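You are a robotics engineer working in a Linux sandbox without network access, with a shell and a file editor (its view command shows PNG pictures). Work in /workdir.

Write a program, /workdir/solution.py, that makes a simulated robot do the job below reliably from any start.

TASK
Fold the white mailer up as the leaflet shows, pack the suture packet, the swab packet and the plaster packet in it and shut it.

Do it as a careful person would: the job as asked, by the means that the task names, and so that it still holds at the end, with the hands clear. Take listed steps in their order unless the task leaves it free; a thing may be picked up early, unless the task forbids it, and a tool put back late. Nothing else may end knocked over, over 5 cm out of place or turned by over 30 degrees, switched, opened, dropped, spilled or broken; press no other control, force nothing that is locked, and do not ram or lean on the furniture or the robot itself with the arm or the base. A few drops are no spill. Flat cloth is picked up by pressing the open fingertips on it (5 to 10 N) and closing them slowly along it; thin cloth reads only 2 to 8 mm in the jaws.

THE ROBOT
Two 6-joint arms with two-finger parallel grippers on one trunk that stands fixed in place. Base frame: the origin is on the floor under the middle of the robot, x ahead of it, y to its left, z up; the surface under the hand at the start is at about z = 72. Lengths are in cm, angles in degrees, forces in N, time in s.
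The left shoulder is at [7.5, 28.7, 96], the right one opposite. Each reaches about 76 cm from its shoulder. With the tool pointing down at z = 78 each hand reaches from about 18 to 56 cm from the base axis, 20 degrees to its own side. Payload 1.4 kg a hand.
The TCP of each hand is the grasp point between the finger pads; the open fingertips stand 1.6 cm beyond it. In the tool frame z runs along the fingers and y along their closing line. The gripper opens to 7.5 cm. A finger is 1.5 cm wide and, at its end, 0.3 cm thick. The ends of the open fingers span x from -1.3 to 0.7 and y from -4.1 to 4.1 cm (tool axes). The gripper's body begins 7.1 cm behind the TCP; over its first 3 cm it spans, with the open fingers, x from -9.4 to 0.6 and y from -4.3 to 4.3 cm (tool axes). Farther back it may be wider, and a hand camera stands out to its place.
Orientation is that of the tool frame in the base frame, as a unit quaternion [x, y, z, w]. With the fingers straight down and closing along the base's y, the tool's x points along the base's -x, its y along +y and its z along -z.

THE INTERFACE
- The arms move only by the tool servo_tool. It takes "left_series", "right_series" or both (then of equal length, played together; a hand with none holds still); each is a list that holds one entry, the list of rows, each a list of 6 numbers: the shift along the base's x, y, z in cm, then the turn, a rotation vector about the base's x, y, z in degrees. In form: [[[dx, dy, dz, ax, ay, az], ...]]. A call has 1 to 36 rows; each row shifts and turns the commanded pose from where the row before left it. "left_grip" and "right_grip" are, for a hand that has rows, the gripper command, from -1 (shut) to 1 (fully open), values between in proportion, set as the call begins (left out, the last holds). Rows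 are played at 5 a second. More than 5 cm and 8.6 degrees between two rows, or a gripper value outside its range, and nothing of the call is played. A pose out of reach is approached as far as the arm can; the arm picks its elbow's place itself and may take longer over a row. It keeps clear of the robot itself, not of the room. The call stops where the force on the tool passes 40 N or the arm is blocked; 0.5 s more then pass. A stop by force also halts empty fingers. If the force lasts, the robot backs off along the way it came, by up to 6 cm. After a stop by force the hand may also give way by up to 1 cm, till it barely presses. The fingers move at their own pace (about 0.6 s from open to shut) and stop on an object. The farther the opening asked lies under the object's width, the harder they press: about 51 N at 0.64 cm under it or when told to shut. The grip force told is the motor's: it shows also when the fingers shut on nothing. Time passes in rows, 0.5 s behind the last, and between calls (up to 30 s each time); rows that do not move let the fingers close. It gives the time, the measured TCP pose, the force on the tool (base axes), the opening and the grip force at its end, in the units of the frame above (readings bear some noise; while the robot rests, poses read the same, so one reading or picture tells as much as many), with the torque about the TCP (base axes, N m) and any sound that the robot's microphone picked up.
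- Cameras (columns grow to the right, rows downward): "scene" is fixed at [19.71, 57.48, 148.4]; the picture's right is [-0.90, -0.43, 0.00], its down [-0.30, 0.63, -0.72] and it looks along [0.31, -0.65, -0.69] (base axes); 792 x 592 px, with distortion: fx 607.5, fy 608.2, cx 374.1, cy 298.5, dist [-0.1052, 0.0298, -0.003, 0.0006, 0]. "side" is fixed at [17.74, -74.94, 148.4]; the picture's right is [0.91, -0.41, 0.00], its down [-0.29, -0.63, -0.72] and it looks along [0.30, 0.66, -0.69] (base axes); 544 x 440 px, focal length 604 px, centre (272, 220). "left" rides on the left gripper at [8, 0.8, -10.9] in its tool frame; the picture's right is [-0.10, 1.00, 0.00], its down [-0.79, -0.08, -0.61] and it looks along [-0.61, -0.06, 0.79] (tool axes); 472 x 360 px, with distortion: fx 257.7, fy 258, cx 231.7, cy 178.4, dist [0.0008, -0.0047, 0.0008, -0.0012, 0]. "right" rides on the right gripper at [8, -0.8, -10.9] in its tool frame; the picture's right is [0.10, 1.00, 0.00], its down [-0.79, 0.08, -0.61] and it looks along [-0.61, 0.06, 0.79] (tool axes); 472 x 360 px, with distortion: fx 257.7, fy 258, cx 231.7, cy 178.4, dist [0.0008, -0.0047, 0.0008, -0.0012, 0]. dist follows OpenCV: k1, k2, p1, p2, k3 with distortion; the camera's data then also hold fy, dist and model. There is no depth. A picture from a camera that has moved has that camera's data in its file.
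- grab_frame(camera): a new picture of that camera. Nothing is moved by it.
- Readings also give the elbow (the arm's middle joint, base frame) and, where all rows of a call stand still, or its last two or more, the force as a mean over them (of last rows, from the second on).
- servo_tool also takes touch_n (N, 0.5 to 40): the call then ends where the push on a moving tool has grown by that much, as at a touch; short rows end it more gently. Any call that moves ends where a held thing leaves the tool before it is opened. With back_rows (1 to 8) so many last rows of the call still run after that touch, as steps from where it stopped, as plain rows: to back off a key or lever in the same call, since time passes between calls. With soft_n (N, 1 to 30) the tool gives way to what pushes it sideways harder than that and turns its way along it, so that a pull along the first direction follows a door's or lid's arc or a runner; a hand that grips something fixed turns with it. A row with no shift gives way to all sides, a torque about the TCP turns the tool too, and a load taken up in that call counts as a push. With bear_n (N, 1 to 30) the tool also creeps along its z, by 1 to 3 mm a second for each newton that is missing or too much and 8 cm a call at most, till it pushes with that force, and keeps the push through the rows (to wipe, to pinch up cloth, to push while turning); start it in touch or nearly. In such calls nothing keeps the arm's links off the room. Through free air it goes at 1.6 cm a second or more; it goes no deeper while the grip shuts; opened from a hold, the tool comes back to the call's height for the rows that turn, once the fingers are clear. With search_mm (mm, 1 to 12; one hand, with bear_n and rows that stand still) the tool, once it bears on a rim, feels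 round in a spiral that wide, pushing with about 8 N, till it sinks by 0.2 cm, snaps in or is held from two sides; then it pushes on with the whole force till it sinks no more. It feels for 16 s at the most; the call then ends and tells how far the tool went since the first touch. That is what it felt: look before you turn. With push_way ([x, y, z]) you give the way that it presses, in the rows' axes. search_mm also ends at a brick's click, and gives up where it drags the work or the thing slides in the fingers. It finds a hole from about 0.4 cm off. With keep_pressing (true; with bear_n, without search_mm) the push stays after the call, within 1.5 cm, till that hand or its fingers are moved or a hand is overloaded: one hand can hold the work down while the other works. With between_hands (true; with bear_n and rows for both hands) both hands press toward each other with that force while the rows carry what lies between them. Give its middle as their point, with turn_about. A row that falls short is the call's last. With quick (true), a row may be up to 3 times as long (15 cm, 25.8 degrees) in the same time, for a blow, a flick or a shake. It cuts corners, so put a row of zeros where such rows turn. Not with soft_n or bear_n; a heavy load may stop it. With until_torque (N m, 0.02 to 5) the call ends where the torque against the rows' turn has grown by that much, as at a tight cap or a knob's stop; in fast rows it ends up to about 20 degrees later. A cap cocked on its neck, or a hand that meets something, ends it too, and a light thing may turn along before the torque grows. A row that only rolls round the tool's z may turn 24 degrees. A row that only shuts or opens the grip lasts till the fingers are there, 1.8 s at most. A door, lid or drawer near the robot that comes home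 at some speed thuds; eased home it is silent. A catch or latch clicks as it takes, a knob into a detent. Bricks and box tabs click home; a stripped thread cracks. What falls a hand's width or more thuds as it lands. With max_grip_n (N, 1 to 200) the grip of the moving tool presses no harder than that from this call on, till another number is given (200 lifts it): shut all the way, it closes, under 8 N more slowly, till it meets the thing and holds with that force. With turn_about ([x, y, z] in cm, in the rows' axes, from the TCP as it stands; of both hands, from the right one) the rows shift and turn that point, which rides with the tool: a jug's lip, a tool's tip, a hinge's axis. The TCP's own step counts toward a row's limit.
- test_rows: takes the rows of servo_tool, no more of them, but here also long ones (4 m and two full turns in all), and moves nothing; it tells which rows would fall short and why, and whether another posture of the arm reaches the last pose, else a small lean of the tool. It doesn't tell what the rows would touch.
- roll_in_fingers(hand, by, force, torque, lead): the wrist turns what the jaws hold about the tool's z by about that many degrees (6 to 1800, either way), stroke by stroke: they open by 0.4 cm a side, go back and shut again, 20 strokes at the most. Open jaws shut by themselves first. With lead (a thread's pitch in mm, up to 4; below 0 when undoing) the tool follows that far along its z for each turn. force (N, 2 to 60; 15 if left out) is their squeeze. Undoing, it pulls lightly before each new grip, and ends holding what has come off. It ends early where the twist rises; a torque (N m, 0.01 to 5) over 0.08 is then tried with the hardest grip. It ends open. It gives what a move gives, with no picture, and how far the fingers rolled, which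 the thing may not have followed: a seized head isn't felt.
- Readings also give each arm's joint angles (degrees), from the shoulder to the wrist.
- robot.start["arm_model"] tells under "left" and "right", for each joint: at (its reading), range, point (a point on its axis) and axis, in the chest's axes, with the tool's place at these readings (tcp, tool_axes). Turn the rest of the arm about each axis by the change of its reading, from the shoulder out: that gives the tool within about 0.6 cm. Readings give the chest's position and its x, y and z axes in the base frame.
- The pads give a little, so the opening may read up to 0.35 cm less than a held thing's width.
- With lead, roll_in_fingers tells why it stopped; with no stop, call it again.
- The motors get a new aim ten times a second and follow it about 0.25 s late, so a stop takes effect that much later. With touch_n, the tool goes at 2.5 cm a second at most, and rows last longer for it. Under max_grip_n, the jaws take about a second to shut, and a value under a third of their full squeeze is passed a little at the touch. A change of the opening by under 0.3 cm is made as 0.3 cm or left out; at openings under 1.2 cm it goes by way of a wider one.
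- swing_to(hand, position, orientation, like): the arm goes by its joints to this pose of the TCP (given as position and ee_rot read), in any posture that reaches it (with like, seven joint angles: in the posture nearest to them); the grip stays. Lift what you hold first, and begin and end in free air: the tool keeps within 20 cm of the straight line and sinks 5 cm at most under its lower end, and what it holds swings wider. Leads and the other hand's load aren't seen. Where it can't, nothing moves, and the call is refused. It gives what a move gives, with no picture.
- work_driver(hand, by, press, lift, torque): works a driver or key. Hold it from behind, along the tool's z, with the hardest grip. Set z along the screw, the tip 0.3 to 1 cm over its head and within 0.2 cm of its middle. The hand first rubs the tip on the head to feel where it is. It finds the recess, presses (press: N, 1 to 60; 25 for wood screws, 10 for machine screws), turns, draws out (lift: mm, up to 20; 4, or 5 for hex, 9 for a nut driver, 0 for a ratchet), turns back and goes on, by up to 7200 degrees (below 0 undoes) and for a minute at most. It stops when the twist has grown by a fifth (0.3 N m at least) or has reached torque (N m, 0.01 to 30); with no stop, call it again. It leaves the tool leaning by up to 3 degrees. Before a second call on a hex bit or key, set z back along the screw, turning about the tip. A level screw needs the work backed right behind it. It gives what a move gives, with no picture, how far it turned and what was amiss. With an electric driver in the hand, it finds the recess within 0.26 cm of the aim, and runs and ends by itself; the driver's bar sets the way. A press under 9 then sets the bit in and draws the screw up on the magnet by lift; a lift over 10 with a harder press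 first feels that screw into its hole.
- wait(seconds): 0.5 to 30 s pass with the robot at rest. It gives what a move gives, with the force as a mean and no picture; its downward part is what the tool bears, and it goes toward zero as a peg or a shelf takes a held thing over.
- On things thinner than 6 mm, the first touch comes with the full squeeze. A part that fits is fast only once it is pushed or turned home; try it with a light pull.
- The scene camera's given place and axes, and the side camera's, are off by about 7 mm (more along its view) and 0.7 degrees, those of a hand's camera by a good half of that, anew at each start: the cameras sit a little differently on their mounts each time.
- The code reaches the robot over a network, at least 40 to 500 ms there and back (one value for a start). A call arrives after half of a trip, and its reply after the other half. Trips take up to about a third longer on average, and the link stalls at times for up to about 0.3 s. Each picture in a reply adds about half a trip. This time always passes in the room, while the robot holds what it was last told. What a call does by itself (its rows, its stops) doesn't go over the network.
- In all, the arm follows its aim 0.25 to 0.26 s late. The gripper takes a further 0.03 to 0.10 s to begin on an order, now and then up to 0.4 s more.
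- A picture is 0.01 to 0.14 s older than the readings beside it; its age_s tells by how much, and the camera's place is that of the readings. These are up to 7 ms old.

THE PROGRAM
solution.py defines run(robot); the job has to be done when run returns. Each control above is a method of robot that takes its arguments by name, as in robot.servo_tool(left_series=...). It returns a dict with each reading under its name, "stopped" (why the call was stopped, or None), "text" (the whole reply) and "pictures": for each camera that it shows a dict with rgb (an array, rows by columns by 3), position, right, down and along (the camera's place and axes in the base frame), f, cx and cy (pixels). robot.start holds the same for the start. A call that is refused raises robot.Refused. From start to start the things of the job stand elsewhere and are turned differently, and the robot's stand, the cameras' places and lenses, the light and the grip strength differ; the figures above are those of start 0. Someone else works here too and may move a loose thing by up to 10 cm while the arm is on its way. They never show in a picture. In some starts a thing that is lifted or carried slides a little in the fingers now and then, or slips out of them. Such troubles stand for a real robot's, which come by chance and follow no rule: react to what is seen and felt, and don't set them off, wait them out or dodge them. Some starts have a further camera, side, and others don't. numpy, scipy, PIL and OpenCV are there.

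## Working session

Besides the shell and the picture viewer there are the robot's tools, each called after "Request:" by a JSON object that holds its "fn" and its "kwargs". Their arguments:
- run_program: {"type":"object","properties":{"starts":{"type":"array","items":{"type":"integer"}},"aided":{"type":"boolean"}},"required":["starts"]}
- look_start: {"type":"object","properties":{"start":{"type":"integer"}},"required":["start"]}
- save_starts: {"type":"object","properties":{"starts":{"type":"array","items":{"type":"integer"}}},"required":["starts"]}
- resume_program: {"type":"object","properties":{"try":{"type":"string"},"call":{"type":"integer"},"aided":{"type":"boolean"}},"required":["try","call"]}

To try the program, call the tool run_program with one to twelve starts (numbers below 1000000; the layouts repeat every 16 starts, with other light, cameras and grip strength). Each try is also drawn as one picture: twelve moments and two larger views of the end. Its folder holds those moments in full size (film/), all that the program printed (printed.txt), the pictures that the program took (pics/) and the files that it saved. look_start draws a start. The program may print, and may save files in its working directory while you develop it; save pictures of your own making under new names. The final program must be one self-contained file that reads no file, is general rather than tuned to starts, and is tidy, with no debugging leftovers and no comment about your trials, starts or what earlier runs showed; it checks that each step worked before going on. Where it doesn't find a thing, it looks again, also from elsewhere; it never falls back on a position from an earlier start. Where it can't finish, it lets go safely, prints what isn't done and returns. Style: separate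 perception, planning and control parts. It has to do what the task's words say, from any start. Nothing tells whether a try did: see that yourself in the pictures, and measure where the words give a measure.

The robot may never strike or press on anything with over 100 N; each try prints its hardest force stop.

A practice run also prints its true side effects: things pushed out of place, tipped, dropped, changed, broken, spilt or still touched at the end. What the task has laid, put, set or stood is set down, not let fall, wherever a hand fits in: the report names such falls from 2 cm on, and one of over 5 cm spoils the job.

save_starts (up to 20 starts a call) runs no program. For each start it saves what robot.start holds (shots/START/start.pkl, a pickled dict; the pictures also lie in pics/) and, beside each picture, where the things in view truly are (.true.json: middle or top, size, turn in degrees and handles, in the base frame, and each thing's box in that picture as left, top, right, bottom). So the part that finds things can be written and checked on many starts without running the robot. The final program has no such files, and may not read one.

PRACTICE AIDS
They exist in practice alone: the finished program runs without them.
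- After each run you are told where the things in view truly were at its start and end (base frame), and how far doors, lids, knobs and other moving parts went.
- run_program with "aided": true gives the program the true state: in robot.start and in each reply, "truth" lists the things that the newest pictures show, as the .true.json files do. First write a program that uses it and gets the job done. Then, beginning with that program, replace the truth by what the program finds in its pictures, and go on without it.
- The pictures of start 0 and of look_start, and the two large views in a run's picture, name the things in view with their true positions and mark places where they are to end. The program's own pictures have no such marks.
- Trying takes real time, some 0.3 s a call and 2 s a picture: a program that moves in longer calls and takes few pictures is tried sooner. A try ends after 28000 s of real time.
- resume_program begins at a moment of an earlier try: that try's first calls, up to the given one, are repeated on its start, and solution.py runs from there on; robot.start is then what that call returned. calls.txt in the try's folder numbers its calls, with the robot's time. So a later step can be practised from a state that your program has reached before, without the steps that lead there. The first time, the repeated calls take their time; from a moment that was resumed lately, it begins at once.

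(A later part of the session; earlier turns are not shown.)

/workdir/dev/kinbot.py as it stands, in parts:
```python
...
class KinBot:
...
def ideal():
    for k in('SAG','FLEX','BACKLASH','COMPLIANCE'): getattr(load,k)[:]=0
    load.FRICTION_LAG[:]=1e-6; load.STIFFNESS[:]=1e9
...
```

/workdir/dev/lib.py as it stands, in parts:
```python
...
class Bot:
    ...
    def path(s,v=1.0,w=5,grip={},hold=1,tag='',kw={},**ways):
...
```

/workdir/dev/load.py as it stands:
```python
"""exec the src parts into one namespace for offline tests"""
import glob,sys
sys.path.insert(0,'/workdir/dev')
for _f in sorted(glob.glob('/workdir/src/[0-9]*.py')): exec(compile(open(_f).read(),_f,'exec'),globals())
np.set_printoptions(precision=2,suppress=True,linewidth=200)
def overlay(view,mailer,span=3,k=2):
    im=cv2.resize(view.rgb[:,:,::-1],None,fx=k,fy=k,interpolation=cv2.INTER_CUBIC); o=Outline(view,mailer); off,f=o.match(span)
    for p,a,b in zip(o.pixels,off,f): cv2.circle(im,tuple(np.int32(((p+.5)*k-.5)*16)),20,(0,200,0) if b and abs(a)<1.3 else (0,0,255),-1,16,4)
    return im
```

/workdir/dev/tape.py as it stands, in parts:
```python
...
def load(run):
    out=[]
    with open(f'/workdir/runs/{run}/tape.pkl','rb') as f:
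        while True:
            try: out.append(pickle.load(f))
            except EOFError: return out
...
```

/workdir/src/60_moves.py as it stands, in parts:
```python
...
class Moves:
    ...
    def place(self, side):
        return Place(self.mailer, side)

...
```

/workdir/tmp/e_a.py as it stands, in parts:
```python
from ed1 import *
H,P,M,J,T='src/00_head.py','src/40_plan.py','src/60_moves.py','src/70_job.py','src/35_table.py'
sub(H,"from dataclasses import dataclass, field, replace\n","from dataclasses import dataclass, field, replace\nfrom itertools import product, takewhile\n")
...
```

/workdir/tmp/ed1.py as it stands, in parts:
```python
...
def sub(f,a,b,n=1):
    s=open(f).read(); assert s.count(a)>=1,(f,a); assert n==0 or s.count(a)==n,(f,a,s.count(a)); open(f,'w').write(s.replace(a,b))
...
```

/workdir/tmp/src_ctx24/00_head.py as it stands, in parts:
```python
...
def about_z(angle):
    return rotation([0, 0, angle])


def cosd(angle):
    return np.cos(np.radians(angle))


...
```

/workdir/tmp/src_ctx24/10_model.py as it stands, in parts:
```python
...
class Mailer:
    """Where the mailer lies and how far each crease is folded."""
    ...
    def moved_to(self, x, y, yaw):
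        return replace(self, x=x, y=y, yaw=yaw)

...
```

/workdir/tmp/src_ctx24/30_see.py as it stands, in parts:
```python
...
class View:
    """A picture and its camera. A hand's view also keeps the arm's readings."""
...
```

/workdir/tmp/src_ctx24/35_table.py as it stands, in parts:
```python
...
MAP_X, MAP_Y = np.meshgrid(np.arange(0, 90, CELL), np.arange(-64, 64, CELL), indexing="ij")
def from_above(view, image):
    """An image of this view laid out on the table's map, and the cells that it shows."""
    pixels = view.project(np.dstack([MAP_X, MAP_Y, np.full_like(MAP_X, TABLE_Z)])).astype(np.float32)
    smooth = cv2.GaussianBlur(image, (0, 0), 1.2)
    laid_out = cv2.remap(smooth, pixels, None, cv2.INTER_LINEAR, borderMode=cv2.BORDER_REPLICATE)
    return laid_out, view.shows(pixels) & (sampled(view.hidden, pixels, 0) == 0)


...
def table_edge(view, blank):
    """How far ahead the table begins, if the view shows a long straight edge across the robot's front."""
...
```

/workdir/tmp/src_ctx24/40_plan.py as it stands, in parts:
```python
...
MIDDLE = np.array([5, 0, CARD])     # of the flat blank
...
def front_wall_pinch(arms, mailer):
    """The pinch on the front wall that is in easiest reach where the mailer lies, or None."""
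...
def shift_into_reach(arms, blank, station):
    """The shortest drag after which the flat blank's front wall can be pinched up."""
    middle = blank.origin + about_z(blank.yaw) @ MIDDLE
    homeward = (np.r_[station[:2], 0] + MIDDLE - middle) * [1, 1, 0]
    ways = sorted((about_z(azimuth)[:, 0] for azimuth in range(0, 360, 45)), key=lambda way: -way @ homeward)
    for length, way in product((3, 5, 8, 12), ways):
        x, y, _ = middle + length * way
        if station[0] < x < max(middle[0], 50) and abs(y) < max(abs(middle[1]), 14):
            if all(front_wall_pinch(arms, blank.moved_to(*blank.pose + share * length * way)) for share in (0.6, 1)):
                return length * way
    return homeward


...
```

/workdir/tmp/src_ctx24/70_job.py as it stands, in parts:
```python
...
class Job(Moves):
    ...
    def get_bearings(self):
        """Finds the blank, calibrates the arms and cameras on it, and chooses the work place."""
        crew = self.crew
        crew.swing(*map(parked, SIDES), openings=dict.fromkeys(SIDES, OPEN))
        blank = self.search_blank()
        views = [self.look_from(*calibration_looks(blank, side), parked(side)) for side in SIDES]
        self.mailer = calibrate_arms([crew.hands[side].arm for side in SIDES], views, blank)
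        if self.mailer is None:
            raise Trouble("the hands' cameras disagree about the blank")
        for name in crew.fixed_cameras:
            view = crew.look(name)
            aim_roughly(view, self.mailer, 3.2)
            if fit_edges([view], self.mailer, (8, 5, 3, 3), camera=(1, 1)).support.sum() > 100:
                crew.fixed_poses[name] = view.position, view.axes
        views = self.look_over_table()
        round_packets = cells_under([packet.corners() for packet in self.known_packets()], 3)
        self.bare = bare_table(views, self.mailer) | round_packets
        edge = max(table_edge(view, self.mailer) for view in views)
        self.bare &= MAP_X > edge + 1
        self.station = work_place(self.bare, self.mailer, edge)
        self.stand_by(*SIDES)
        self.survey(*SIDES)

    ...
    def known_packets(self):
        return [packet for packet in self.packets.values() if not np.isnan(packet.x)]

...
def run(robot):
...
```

View /workdir/runs/073_start176/film.png

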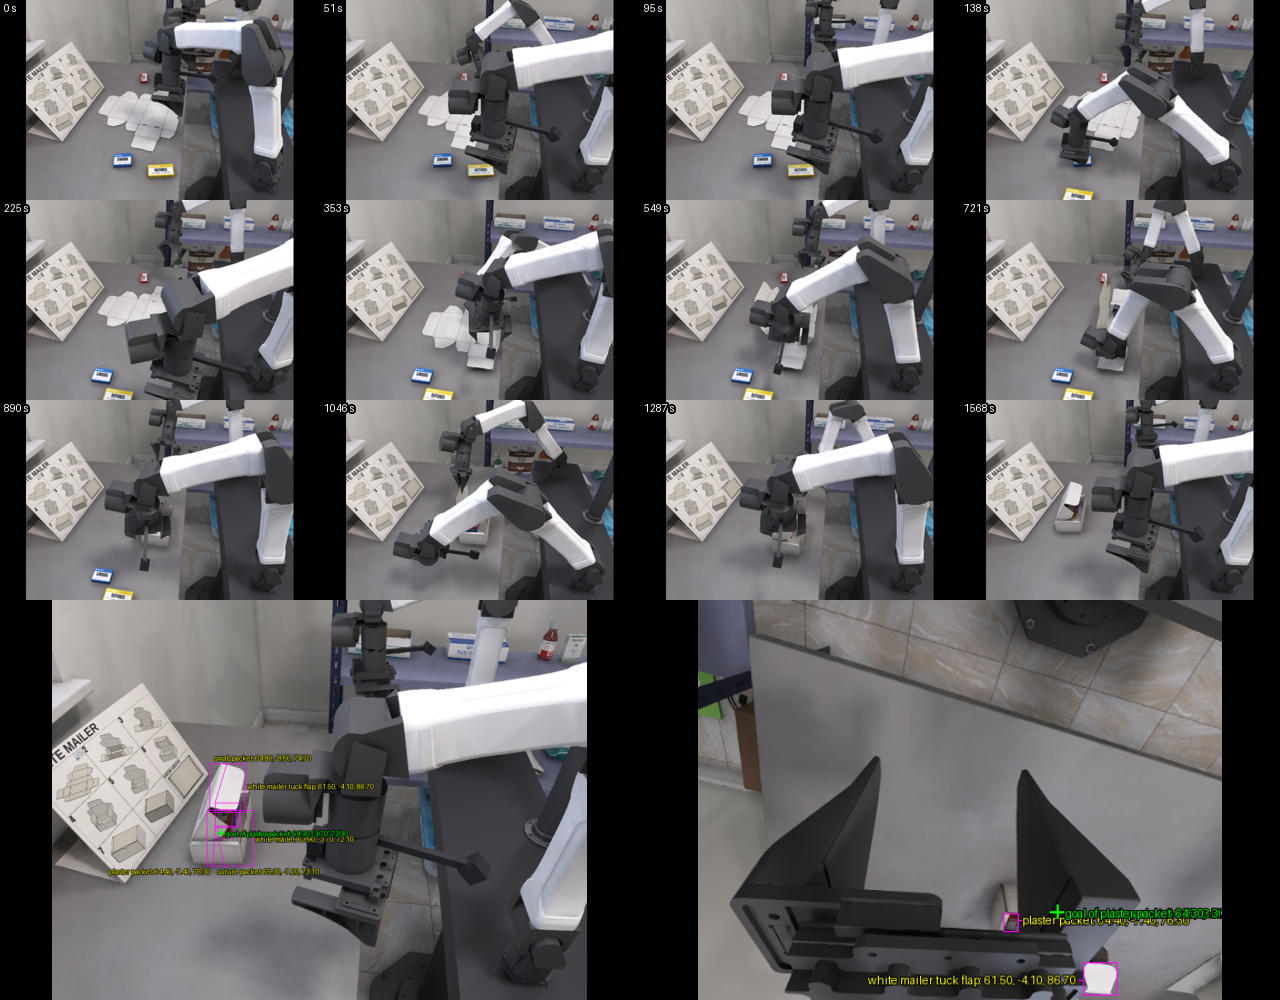

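```bash
cd /workdir; cat > tmp/mos.py <<'EOF'
import sys,cv2,numpy as np,glob
ims=[]
for a in sys.argv[2:]:
    if 'start' in a: run=a; continue
    f=glob.glob(f'/workdir/runs/{run}/pics/{int(a):03d}_*.png')[0]; im=cv2.resize(cv2.imread(f),(472,360)); cv2.putText(im,run[-3:]+' '+f.split('/')[-1][:-4],(4,18),0,.6,(0,0,255),2); ims.append(im)
k=int(sys.argv[1])
while len(ims)%k: ims.append(ims[0]*0)
cv2.imwrite('/workdir/tmp/m.png',np.vstack([np.hstack(ims[i:i+k]) for i in range(0,len(ims),k)]))
EOF
python3 tmp/mos.py 4 073_start176 497 498 521 522 558 559 593 594 073_start183 502 503 526 527 559 560 593 594
```

```text
(no output)
```

View /workdir/tmp/m.png

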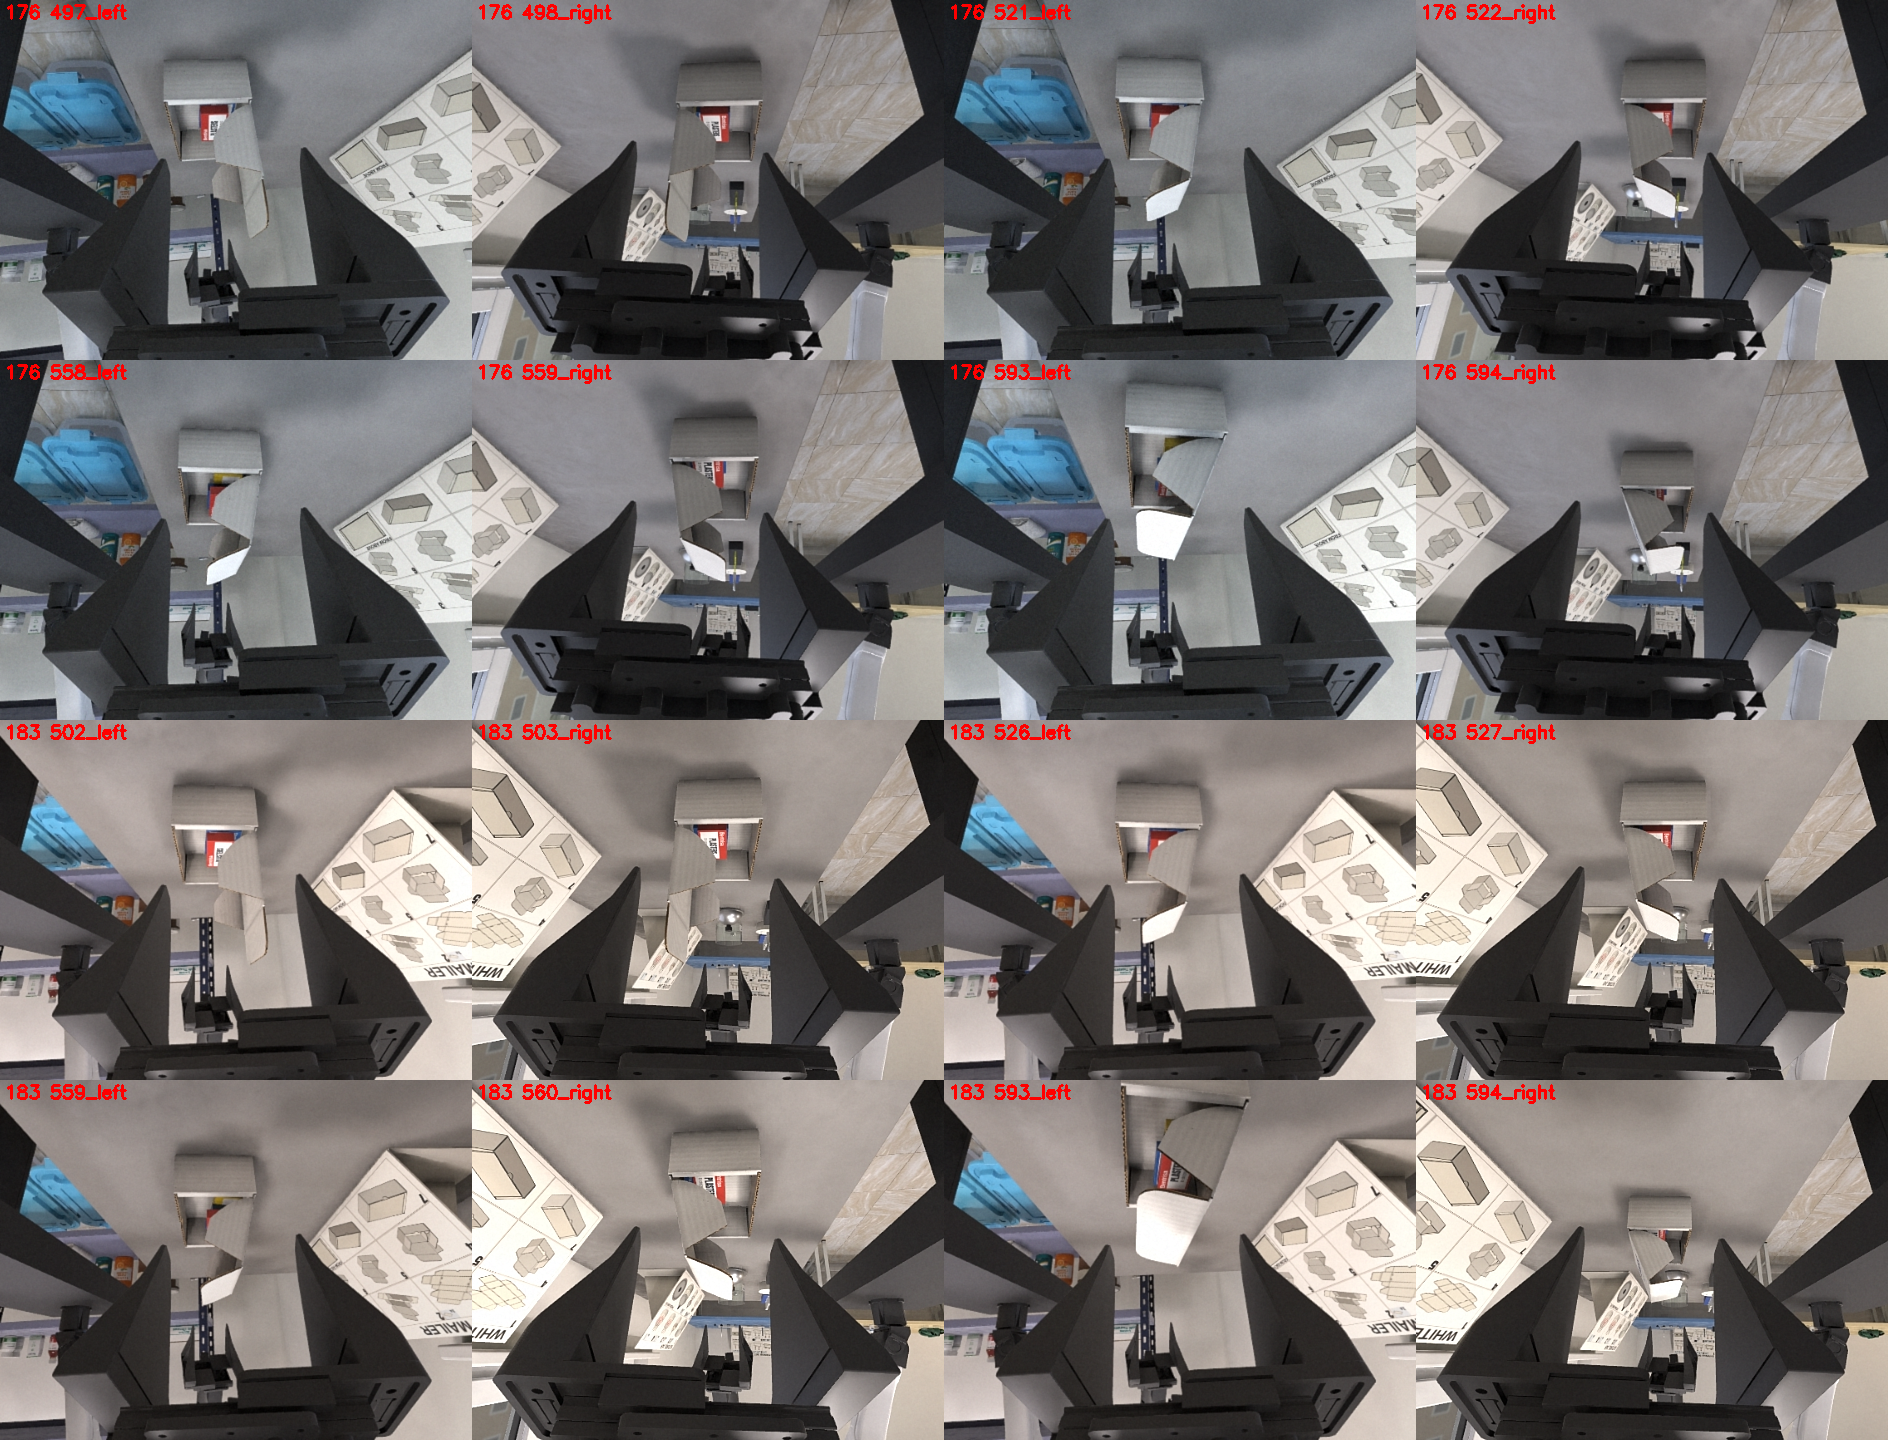

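```bash
cd /workdir; cat runs/06[1]_*/printed.txt | sort | uniq -c | sort -rn | cut -c1-170; ls runs/073_start180/pics | grep png | awk -F_ '$1>50' | tr '\n' ' '; echo; python3 - <<'EOF'
import json,glob
for f in sorted(glob.glob('/workdir/runs/073_start180/pics/*_left.json')):
    n=int(f.split('/')[-1][:3])
    if n>50: print(n,json.load(open(f))['position'],end='; ')
EOF
echo; grep -n -E "MARK|pinch_fold|drag|SEEN" runs/072_start164/log.txt | sed -n 1,50p | cut -c1-170
```

```text
     11 The mailer is folded, packed and shut.
      2 locking a side wall: stopped in row 2 (right hand): the force on the tool passed its limit at 40 N (the readings are from after the stop); the commanded pose is n
      1 locking a side wall: stopped in row 1 (right hand): the force on the tool passed its limit at 40 N (the readings are from after the stop); the commanded pose is n
      1 laying the mailer straight: stopped in row 15 (right hand): the arm was blocked (hand on something outside); the commanded pose is now the measured one
      1 Not done: finding the mailer again, and what comes after it.
051_left.png 053_left.png 055_right.png 058_right.png 060_right.png 061_scene.png 062_side.png 065_left.png 066_right.png 068_left.png 083_left.png 097_left.png 098_right.png 111_left.png 112_right.png 123_left.png 124_right.png 136_left.png 137_right.png 148_left.png 149_right.png 160_left.png 161_right.png 171_left.png 172_right.png 183_left.png 184_right.png 197_left.png 198_right.png 208_left.png 209_right.png 219_left.png 220_right.png 230_left.png 231_right.png 241_left.png 242_right.png 252_left.png 253_right.png 263_left.png 264_right.png 274_left.png 275_right.png 285_left.png 286_right.png 296_left.png 297_right.png 307_left.png 308_right.png 318_left.png 319_right.png 328_left.png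 329_right.png 339_left.png 340_right.png 350_left.png 351_right.png 360_left.png 361_right.png 
51 [23.17, 20.83, 109.48]; 53 [23.2, 35.62, 108.87]; 65 [41.68, 17.74, 99.78]; 68 [38.66, 37.1, 92.13]; 83 [44.33, 7.0, 91.25]; 97 [41.6, 17.58, 99.72]; 111 [44.7, 30.33, 99.84]; 123 [44.96, 32.66, 99.81]; 136 [44.98, 32.87, 99.91]; 148 [44.96, 33.0, 99.81]; 160 [45.1, 33.2, 99.89]; 171 [45.27, 33.15, 99.82]; 183 [45.25, 33.08, 99.77]; 197 [45.21, 33.18, 99.85]; 208 [45.37, 33.15, 99.67]; 219 [45.47, 33.39, 99.92]; 230 [45.11, 33.19, 99.8]; 241 [45.26, 33.12, 99.81]; 252 [45.4, 33.1, 99.87]; 263 [45.0, 33.2, 99.91]; 274 [45.28, 33.39, 99.7]; 285 [45.18, 33.33, 99.98]; 296 [45.36, 33.27, 99.96]; 307 [45.19, 33.26, 99.85]; 318 [45.25, 33.26, 99.73]; 328 [45.1, 33.18, 99.81]; 339 [45.15, 33.24, 99.95]; 350 [45.29, 33.2, 99.77]; 360 [45.23, 33.3, 100.02]; 
1:0 MARK finding the blank
56:54 SEEN 2v 0.5s 0.99/555 [  49.8  -14.8 -176.2] 
60:54 MARK creasing an inner wall
61:54 MARK laying the mailer straight
62:54 MARK moving the suture packet aside
74:65 MARK moving the swab packet aside
89:79 SEEN 2v 0.5s 0.99/552 d 0.05 0.02 -0.0  
90:79 MARK laying the mailer straight
95:84 t162 follow<drag box 43.1 -14.4 -174 |  | r [ 6.4 -0.1  0.3] F[ 3  0 -3] op7.5
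101:89 SEEN 2v 0.6s 0.91/547 d 0.13 0.06 0.1  
102:89 MARK laying the mailer straight
104:91 t183 swing<pinch_fold box 43.1 -14.4 -174 |  | r [-8.3 -5.6  8. ] F[-5  1  0] op7.5
106:93 t190 follow<pinch_fold box 43.1 -14.4 -174 |  | r [-4.1 -5.3  0. ] F[  1   0 -27] op7.5
107:94 t193 follow<pinch_fold box 43.2 -14.4 -174 |  | r [-4.2 -5.3  0. ] F[  4   0 -21] op7.0 g15
108:95 t198 follow<pinch_fold box 43.0 -14.4 -175 | front=7 | r [-4.7 -5.1  0.5] F[  1   0 -11] op1.6
109:96 t199 follow<pinch_fold box 43.0 -14.4 -175 |  | r [-4.9 -5.1  0.6] F[ 1  0 -1] op3.6
110:97 t200 follow<pinch_fold box 43.0 -14.4 -175 |  | r [-4.9 -5.1  0.6] F[ 1 -1  0] op5.6
111:98 t202 follow<pinch_fold box 42.9 -14.4 -174 |  | r [-4.4 -5.2  0.5] F[-4  0 -1] op7.5
112:99 t204 follow<pinch_fold box 42.9 -14.4 -174 |  | r [-3.5 -5.2  9. ] F[-1 -1  2] op7.5
117:103 SEEN 2v 0.9s 0.91/546 d 0.06 0.03 -0.2  
118:103 MARK laying the mailer straight
120:105 t225 swing<pinch_fold box 42.9 -14.4 -174 |  | r [-8.7 -5.6  8.2] F[-7  0  0] op7.5
122:107 t232 follow<pinch_fold box 42.9 -14.4 -174 |  | r [-4.2 -5.3  0. ] F[  0   1 -27] op7.5
123:108 t234 follow<pinch_fold box 42.9 -14.4 -174 |  | r [-4.  -5.3 -0. ] F[  3   1 -22] op7.0 g8
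124:109 t238 follow<pinch_fold box 42.3 -14.4 -175 | front=15 | r [-5.  -5.   0.5] F[  2   0 -12] op3.5
125:110 t240 follow<pinch_fold box 42.3 -14.4 -175 |  | r [-5.2 -5.2  0.5] F[-2  0 -4] op5.5
126:111 t241 follow<pinch_fold box 42.2 -14.4 -175 |  | r [-5.3 -5.2  0.5] F[ 0 -1  2] op7.5
127:112 t242 follow<pinch_fold box 42.2 -14.4 -175 |  | r [-5.  -5.2  0.5] F[-4  0 -1] op7.5
128:113 t245 follow<pinch_fold box 42.2 -14.3 -175 |  | r [-3.9 -5.2  9. ] F[-1  0  3] op7.5
133:117 SEEN 2v 0.9s 0.90/537 d 0.02 0.12 0.1  
134:117 MARK laying the mailer straight
136:119 t266 swing<pinch_fold box 42.2 -14.3 -175 |  | r [-8.2 -5.7  8.2] F[-7  1  0] op7.5
138:121 t273 follow<pinch_fold box 42.2 -14.3 -175 |  | r [-3.9 -5.4  0. ] F[  1   0 -26] op7.5
139:122 t276 follow<pinch_fold box 42.2 -14.4 -175 |  | r [-3.8 -5.2 -0. ] F[  4   0 -21] op7.1 g10
140:123 t280 follow<pinch_fold box 41.6 -14.3 -177 | front=67 | r [-4.9 -5.2  0.4] F[  0   1 -16] op5.7 g8
141:124 t281 follow<pinch_fold box 41.6 -14.3 -177 | front=30 | r [-5.3 -5.4  0.6] F[ 0  0 -2] op7.5
142:125 t282 follow<pinch_fold box 41.6 -14.3 -177 |  | r [-5.3 -5.3  0.5] F[0 0 0] op7.5
143:126 t284 follow<pinch_fold box 41.5 -14.2 -176 |  | r [-4.7 -5.4  0.5] F[-3  1 -2] op7.5
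144:127 t286 follow<pinch_fold box 41.5 -14.2 -176 |  | r [-3.5 -5.5  8.9] F[ 0 -1  2] op7.5
149:131 SEEN 2v 0.8s 0.92/671 d 0.08 0.10 -0.1  
150:131 MARK laying the mailer straight
152:133 t306 swing<pinch_fold box 41.5 -14.2 -176 |  | r [-7.1  5.3  8.1] F[-7  3  1] op7.5
154:135 t313 follow<pinch_fold box 41.5 -14.2 -176 |  | r [-3.6  5.3  0.1] F[  1  -1 -27] op7.5
155:136 t315 follow<pinch_fold box 41.5 -14.2 -176 |  | r [-3.5  5.3  0. ] F[  4  -2 -20] op7.1 g10
156:137 t317 follow<pinch_fold box 41.5 -14.2 -176 | front=48 | r [-3.6  5.2  0.1] F[  4  -2 -20] op6.3 g3
157:138 t318 follow<pinch_fold box 41.5 -14.2 -176 | front=64 | r [-3.5  5.1  0.1] F[  3  -1 -20] op5.5
158:139 t320 follow<pinch_fold box 41.5 -14.2 -176 | front=80 | r [-3.6  5.   0.2] F[  2  -1 -17] op4.7
159:140 t321 follow<pinch_fold box 41.5 -14.2 -176 | front=95 | r [-3.7  5.   0.4] F[  2  -1 -16] op3.9
160:141 t322 follow<pinch_fold box 41.5 -14.2 -176 | front=111 | r [-3.7  5.1  0.5] F[ -2   0 -19] op2.9
161:142 t324 follow<pinch_fold box 41.5 -14.2 -176 | front=127 | r [-3.7  5.1  0.6] F[ -2   0 -16] op1.9
```

View /workdir/runs/073_start180/film.png

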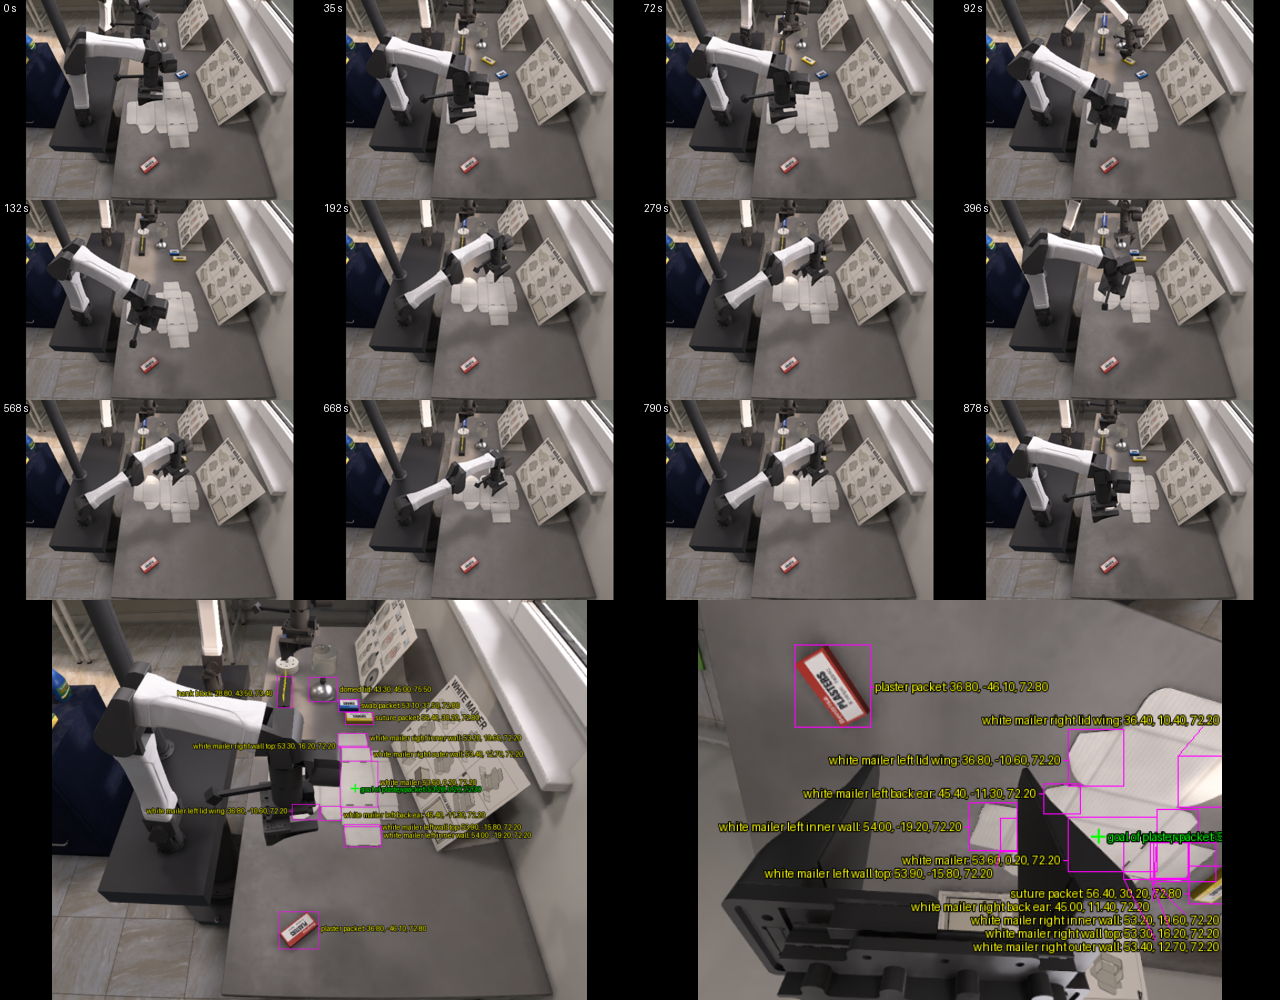

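```bash
cd /workdir; sed -n 1,75p src/35_table.py; ls runs/073_start180/pics | grep png | awk -F_ '$1>35 && $1<64' | tr '\n' ' '; grep -h BEARINGS runs/07[12]_*/log.txt runs/069_*/log.txt | cut -c1-80 | awk '{print}' | head -0; for d in runs/069_* runs/07[12]_*; do n=${d: -3}; echo -n "$((10#$n%16)):$(grep -h BEARINGS $d/log.txt | sed 's/.*station \[\([^]]*\)\].*/\1/') | "; done
```

```text
# ======================================================================================
# Perception: what lies on the table
# ======================================================================================

CELL = 0.5
MAP_X, MAP_Y = np.meshgrid(np.arange(0, 90, CELL), np.arange(-64, 64, CELL), indexing="ij")


def from_above(view, image):
    """An image of this view laid out on the table's map, and the cells that it shows."""
    pixels = view.project(np.dstack([MAP_X, MAP_Y, np.full_like(MAP_X, TABLE_Z)])).astype(np.float32)
    smooth = cv2.GaussianBlur(image, (0, 0), 1.2)
    laid_out = cv2.remap(smooth, pixels, None, cv2.INTER_LINEAR, borderMode=cv2.BORDER_REPLICATE)
    return laid_out, view.shows(pixels) & (sampled(view.hidden, pixels, 0) == 0)


def cells_under(shapes, margin=0.0):
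    """The cells of the map within a margin of these convex shapes."""
    cells = np.zeros(MAP_X.shape, np.uint8)
    for corners in shapes:
        hull = cv2.convexHull(np.int32(np.rint((corners[:, 1::-1] - [MAP_Y[0, 0], MAP_X[0, 0]]) / CELL)))
        cv2.fillConvexPoly(cells, hull, 1)
    return cv2.distanceTransform(1 - cells, cv2.DIST_L2, 3) * CELL <= margin


def find_blank(view):
    """The best fit of the flat blank anywhere on the table."""
    shade, seen = from_above(view, np.log(view.grey + 20))
    slope = np.array(np.gradient(cv2.GaussianBlur(shade, (0, 0), 1))) * seen
    slope = np.float32(slope / (np.linalg.norm(slope, axis=0) + 0.02))
    beyond = EDGE_POINT + 0.6 * EDGE_OUTWARD + [0, 0, TABLE_Z]
    outer = np.isinf(panel_hits(Mailer(0, 0, 0).panel_frames(), np.array([0, 0, 1e3]), beyond).min(0))
    guesses = []
    for yaw in range(-180, 180, 3):
        cells = np.int32(np.rint(EDGE_POINT[outer] @ about_z(yaw).T / CELL)) + 60
        pattern = np.zeros((121, 121, 3), np.float32)
        np.add.at(pattern, (cells[:, 0], cells[:, 1]), -EDGE_OUTWARD[outer] @ about_z(yaw).T)
        score = sum(cv2.filter2D(slope[axis], -1, pattern[..., axis], borderType=cv2.BORDER_CONSTANT)
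                    for axis in (0, 1))
        guesses.append((score.max(), MAP_X.flat[score.argmax()], MAP_Y.flat[score.argmax()], yaw))
    return fit_edges([view], Mailer(*max(guesses)[1:]), (8, 5, 3, 3), place=(2, 4))


def bare_table(views, blank):
    """The cells that some view shows as plain grey table."""
    around = cells_under(blank.corners(), 9) & ~cells_under(blank.corners(), 3) & (MAP_X > 34)
    bare = np.zeros(MAP_X.shape, bool)
    for view in views:
        colour, seen = from_above(view, np.log(view.rgb.astype(np.float32) + 20))
        plain = seen & (np.hypot(*np.gradient(colour, axis=(0, 1))).max(2) < 0.035)
        if np.count_nonzero(plain & around) > 200:
            tone = colour - np.median(colour[plain & around], 0)
            plain &= (np.ptp(tone, axis=2) < 0.3) & (np.abs(tone.mean(2)) < 0.7)     # in sun or in shade
            bare |= cv2.morphologyEx(np.uint8(plain), cv2.MORPH_OPEN, np.ones((7, 7))) > 0
    return bare


def table_edge(view, blank):
    """How far ahead the table begins, if the view shows a long straight edge across the robot's front."""
    colour, seen = from_above(view, np.log(view.rgb.astype(np.float32) + 20))
    along_x, along_y = (np.abs(slope).max(2) for slope in np.gradient(colour, axis=(0, 1)))
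    counted = seen & ~cells_under(blank.corners(), 2) & (np.abs(MAP_Y) < 45)
    marks = np.float32(counted & (along_x > 0.02) & (along_x > 2 * along_y))
    edge = 0.0
    for slant in np.arange(-0.05, 0.051, 0.01):
        cells = np.dstack([(MAP_Y - MAP_Y[0, 0]), MAP_X + slant * MAP_Y]) / CELL
        found, looked = (sampled(np.float32(image), cells).sum(1) for image in (marks, counted))
        edge = max([edge, *MAP_X[(found > 0.6 * looked) & (found * CELL > 18) & (MAP_X[:, 0] < 40), 0]])
    return edge


def packet_colour(view, packet):
    hue, saturation, value = np.moveaxis(cv2.cvtColor(np.float32(view.rgb / 255), cv2.COLOR_RGB2HSV), 2, 0)
    least = np.interp(value, (0.85, 0.97), (0.33, 0.14))     # strong light washes colours out
    return np.uint8((np.abs(wrapped(hue - packet.hue)) < 20) & (saturation > least) & (saturation * value > 0.09))
036_right.png 039_right.png 041_right.png 044_right.png 045_scene.png 046_side.png 048_left.png 051_left.png 053_left.png 055_right.png 058_right.png 060_right.png 061_scene.png 062_side.png 12:36.9  0.   0.  | 13:36.  0.  0. | 14:36.  0.  0. | 15:36.  0.  0. | 0:38.4  0.   0.  | 1:36. -1.  0. | 2:36.  0.  0. | 3:36.  0.  0. | 4:36. -2.  0. | 5:36.  0.  0. | 6:38.4 -2.   0.  | 7:36.  0.  0. | 8:36.  0.  0. | 9:37.4  0.   0.  | 10:36.  0.  0. | 11:42.4 -2.   0.  | 12:36.9  0.   0.  | 13:36.  0.  0. | 14:36.  0.  0. | 15:36.  0.  0. | 0:38.4  0.   0.  | 1:36.  -1.5  0.  | 2:36.  0.  0. | 3:36.  0.  0. | 4:36.  0.  0. | 5:36.  0.  0. | 6:38.9 -2.   0.  | 7:36.  0.  0. | 8:36.  0.  0. | 9:37.4  0.   0.  | 10:36.  0.  0. | 11:41.9 -1.5  0.  | 12:36.9  0.   0.  | 13:36.  0.  0. | 14:36.  0.  0. | 15:36.  0.  0. | 
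```

```bash
cd /workdir; cat > tmp/t20.py <<'EOF'
import sys; sys.path.insert(0,'/workdir/dev')
from load import *
import json,glob
M=Mailer(50.7,-14.5,184.); ims=[]
for n in (48,51,53,55,58,60):
    f=glob.glob(f'/workdir/runs/073_start180/pics/{n:03d}_*.png')[0]; d=json.load(open(f[:-3]+'json')); d['rgb']=cv2.imread(f)[:,:,::-1].copy()
    v=View(d); e=table_edge(v,M); print(n,e)
    im=from_above(v,v.rgb); im=(im[0]*im[1][...,None])[...,::-1].copy(); im[int(e*2)]=0,0,255
    ims.append(np.hstack([cv2.resize(im[::-1,::-1],(512,360)),v.rgb[...,::-1]]))
cv2.imwrite('/workdir/tmp/m.png',np.vstack([np.hstack(ims[i:i+2]) for i in (0,2,4)]))
EOF
python3 tmp/t20.py
```

```text
48 39.5
51 39.5
53 39.5
55 0.0
58 22.0
60 0.0
```

View /workdir/tmp/m.png

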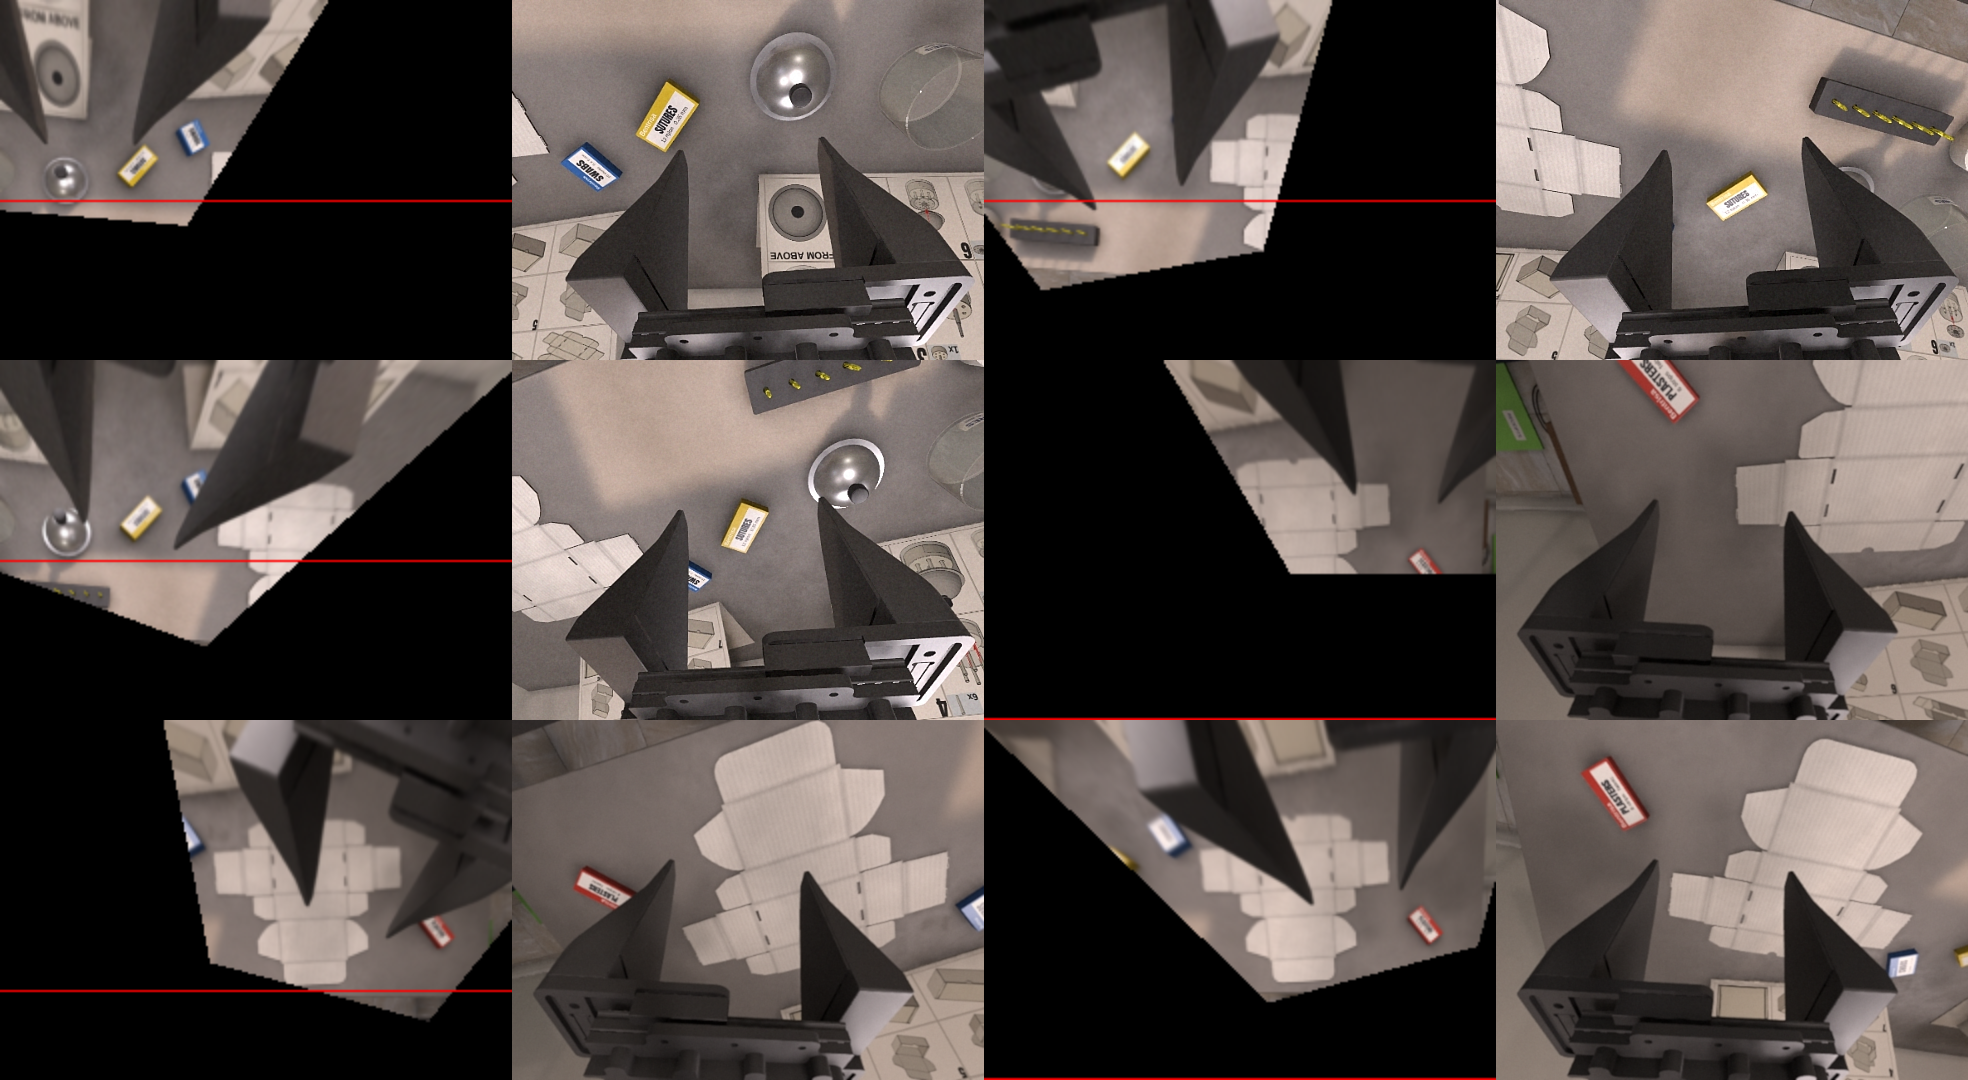

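```bash
cd /workdir; cat > tmp/ed2.py <<'EOF'
from ed1 import *
sub('src/35_table.py','''def table_edge(view, blank):
    """How far ahead the table begins, if the view shows a long straight edge across the robot's front."""
''','''def table_edge(view, blank, packets):
    """How far ahead the table begins, if the view shows a long straight edge across the robot's front.

    An edge beyond something that lies on the table is only that of a shadow.
    """
    farthest = min([38, *(packet.x - 2 for packet in packets)])
''')
sub('src/35_table.py','(MAP_X[:, 0] < 40), 0]])','(MAP_X[:, 0] < farthest), 0]])')
sub('src/70_job.py','table_edge(view, self.mailer) for view','table_edge(view, self.mailer, self.known_packets()) for view')
sub('src/40_plan.py','''    for length, way in product((3, 5, 8, 12), ways):
        x, y, _ = middle + length * way
        if station[0] < x <''','''    for nearest, length, way in product((station[0], max(station[0] - 5, 36)), (3, 5, 8, 12), ways):
        x, y, _ = middle + length * way
        if nearest < x <''')
EOF
PYTHONPATH=tmp python3 tmp/ed2.py; cat > tmp/t21.py <<'EOF'
import sys; sys.path.insert(0,'/workdir/dev')
from kinbot import *
from top import *
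ideal(); job=Job(KinBot(4)); arms={s:h.arm for s,h in job.crew.hands.items()}
for st in (36,39,41,43):
  for M in (Mailer(50.7,-14.5,184.),Mailer(53.6,.2,181.),Mailer(50,10,150.),Mailer(52,-5,-150.)):
    s=shift_into_reach(arms,M,np.array([st,0,0])); print(st,M.pose,s,bool(front_wall_pinch(arms,M.moved_to(*M.pose+s))),end=' | ')
  print()
EOF
cd tmp; python3 t21.py; cd ..; python3 build.py dev/e8.py
```

```text
36 [ 50.7 -14.5 184. ] [-8.  0.  0.] True | 36 [ 53.6   0.2 181. ] [-7.6  -0.11 -0.  ] False | 36 [ 50.  10. 150.] [ -4.67 -12.5   -0.  ] False | 36 [  52.   -5. -150.] [-6.67  7.5  -0.  ] False | 
39 [ 50.7 -14.5 184. ] [-8.  0.  0.] True | 39 [ 53.6   0.2 181. ] [-4.6  -0.11 -0.  ] False | 39 [ 50.  10. 150.] [ -1.67 -12.5   -0.  ] False | 39 [  52.   -5. -150.] [-3.67  7.5  -0.  ] False | 
41 [ 50.7 -14.5 184. ] [-8.  0.  0.] True | 41 [ 53.6   0.2 181. ] [-2.6  -0.11 -0.  ] False | 41 [ 50.  10. 150.] [  0.33 -12.5   -0.  ] False | 41 [  52.   -5. -150.] [-1.67  7.5  -0.  ] False | 
43 [ 50.7 -14.5 184. ] [ 2.29 14.85 -0.  ] False | 43 [ 53.6   0.2 181. ] [-0.6  -0.11 -0.  ] False | 43 [ 50.  10. 150.] [  2.33 -12.5   -0.  ] False | 43 [  52.   -5. -150.] [ 0.33  7.5  -0.  ] False | 
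```

```bash
cd /workdir/tmp; cat > t22.py <<'EOF'
import sys,time; sys.path.insert(0,'/workdir/dev')
from kinbot import *
from top import *
ideal(); job=Job(KinBot(4)); arms={s:h.arm for s,h in job.crew.hands.items()}
t=time.time()
for x in (48,45,42,39,36):
  print(x,end=' ')
  for yaw in (180,150,120,90,45,0):
    print(''.join('#' if front_wall_pinch(arms,Mailer(*(np.array([x,y,0])-about_z(yaw)@MIDDLE)[:2],yaw)) else '.' for y in range(20,-21,-5)),end='  ')
  print(flush=True)
print(time.time()-t)
EOF
python3 t22.py
```

```text
48 .........  ........#  #....####  #########  #####.###  #########  
45 .........  ........#  ##.######  #########  #####.###  #########  
42 #.......#  #.....###  #########  #########  ###..####  #########  
39 ####.####  ##..#####  #########  #########  ###..####  .........  
36 #########  #########  #########  #########  ####.####  .........  
60.42595839500427
```

```bash
cd /workdir; cat > tmp/ed2.py <<'EOF'
from ed1 import *
sub('src/40_plan.py','''    """The shortest drag after which the flat blank's front wall can be pinched up."""
    middle = blank.origin + about_z(blank.yaw) @ MIDDLE
''','''    """The shortest drag after which the flat blank's front wall can be pinched up, or else one toward such a place."""
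    middle, nearest = blank.origin + about_z(blank.yaw) @ MIDDLE, max(station[0] - 5, 36)
''')
sub('src/40_plan.py','''    for nearest, length, way in product((station[0], max(station[0] - 5, 36)), (3, 5, 8, 12), ways):
        x, y, _ = middle + length * way
        if nearest < x <''','''    for least, length, way in product((station[0], nearest), (3, 5, 8, 12), ways):
        x, y, _ = middle + length * way
        if least < x <''')
sub('src/40_plan.py','''                return length * way
    return homeward
''','''                return length * way
    return homeward if cosd(blank.yaw) > 0 else np.array([nearest - middle[0], homeward[1], 0])
''')
EOF
PYTHONPATH=tmp python3 tmp/ed2.py; cd tmp; timeout 300 python3 t21.py; cd ..; python3 build.py dev/e8.py
```

```text
36 [ 50.7 -14.5 184. ] [-8.  0.  0.] True | 36 [ 53.6   0.2 181. ] [-12.6   -0.11   0.  ] True | 36 [ 50.  10. 150.] [ -9.67 -12.5    0.  ] True | 36 [  52.   -5. -150.] [-11.67   7.5    0.  ] True | 
39 [ 50.7 -14.5 184. ] [-8.  0.  0.] True | 39 [ 53.6   0.2 181. ] [-12.6   -0.11   0.  ] True | 39 [ 50.  10. 150.] [ -9.67 -12.5    0.  ] True | 39 [  52.   -5. -150.] [-11.67   7.5    0.  ] True | 
41 [ 50.7 -14.5 184. ] [-8.  0.  0.] True | 41 [ 53.6   0.2 181. ] [-12.6   -0.11   0.  ] True | 41 [ 50.  10. 150.] [ -9.67 -12.5    0.  ] True | 41 [  52.   -5. -150.] [-11.67   7.5    0.  ] True | 
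43 [ 50.7 -14.5 184. ] [-7.71 14.85  0.  ] True | 43 [ 53.6   0.2 181. ] [-10.6   -0.11   0.  ] True | 43 [ 50.  10. 150.] [ -7.67 -12.5    0.  ] True | 43 [  52.   -5. -150.] [-9.67  7.5   0.  ] True | 
```

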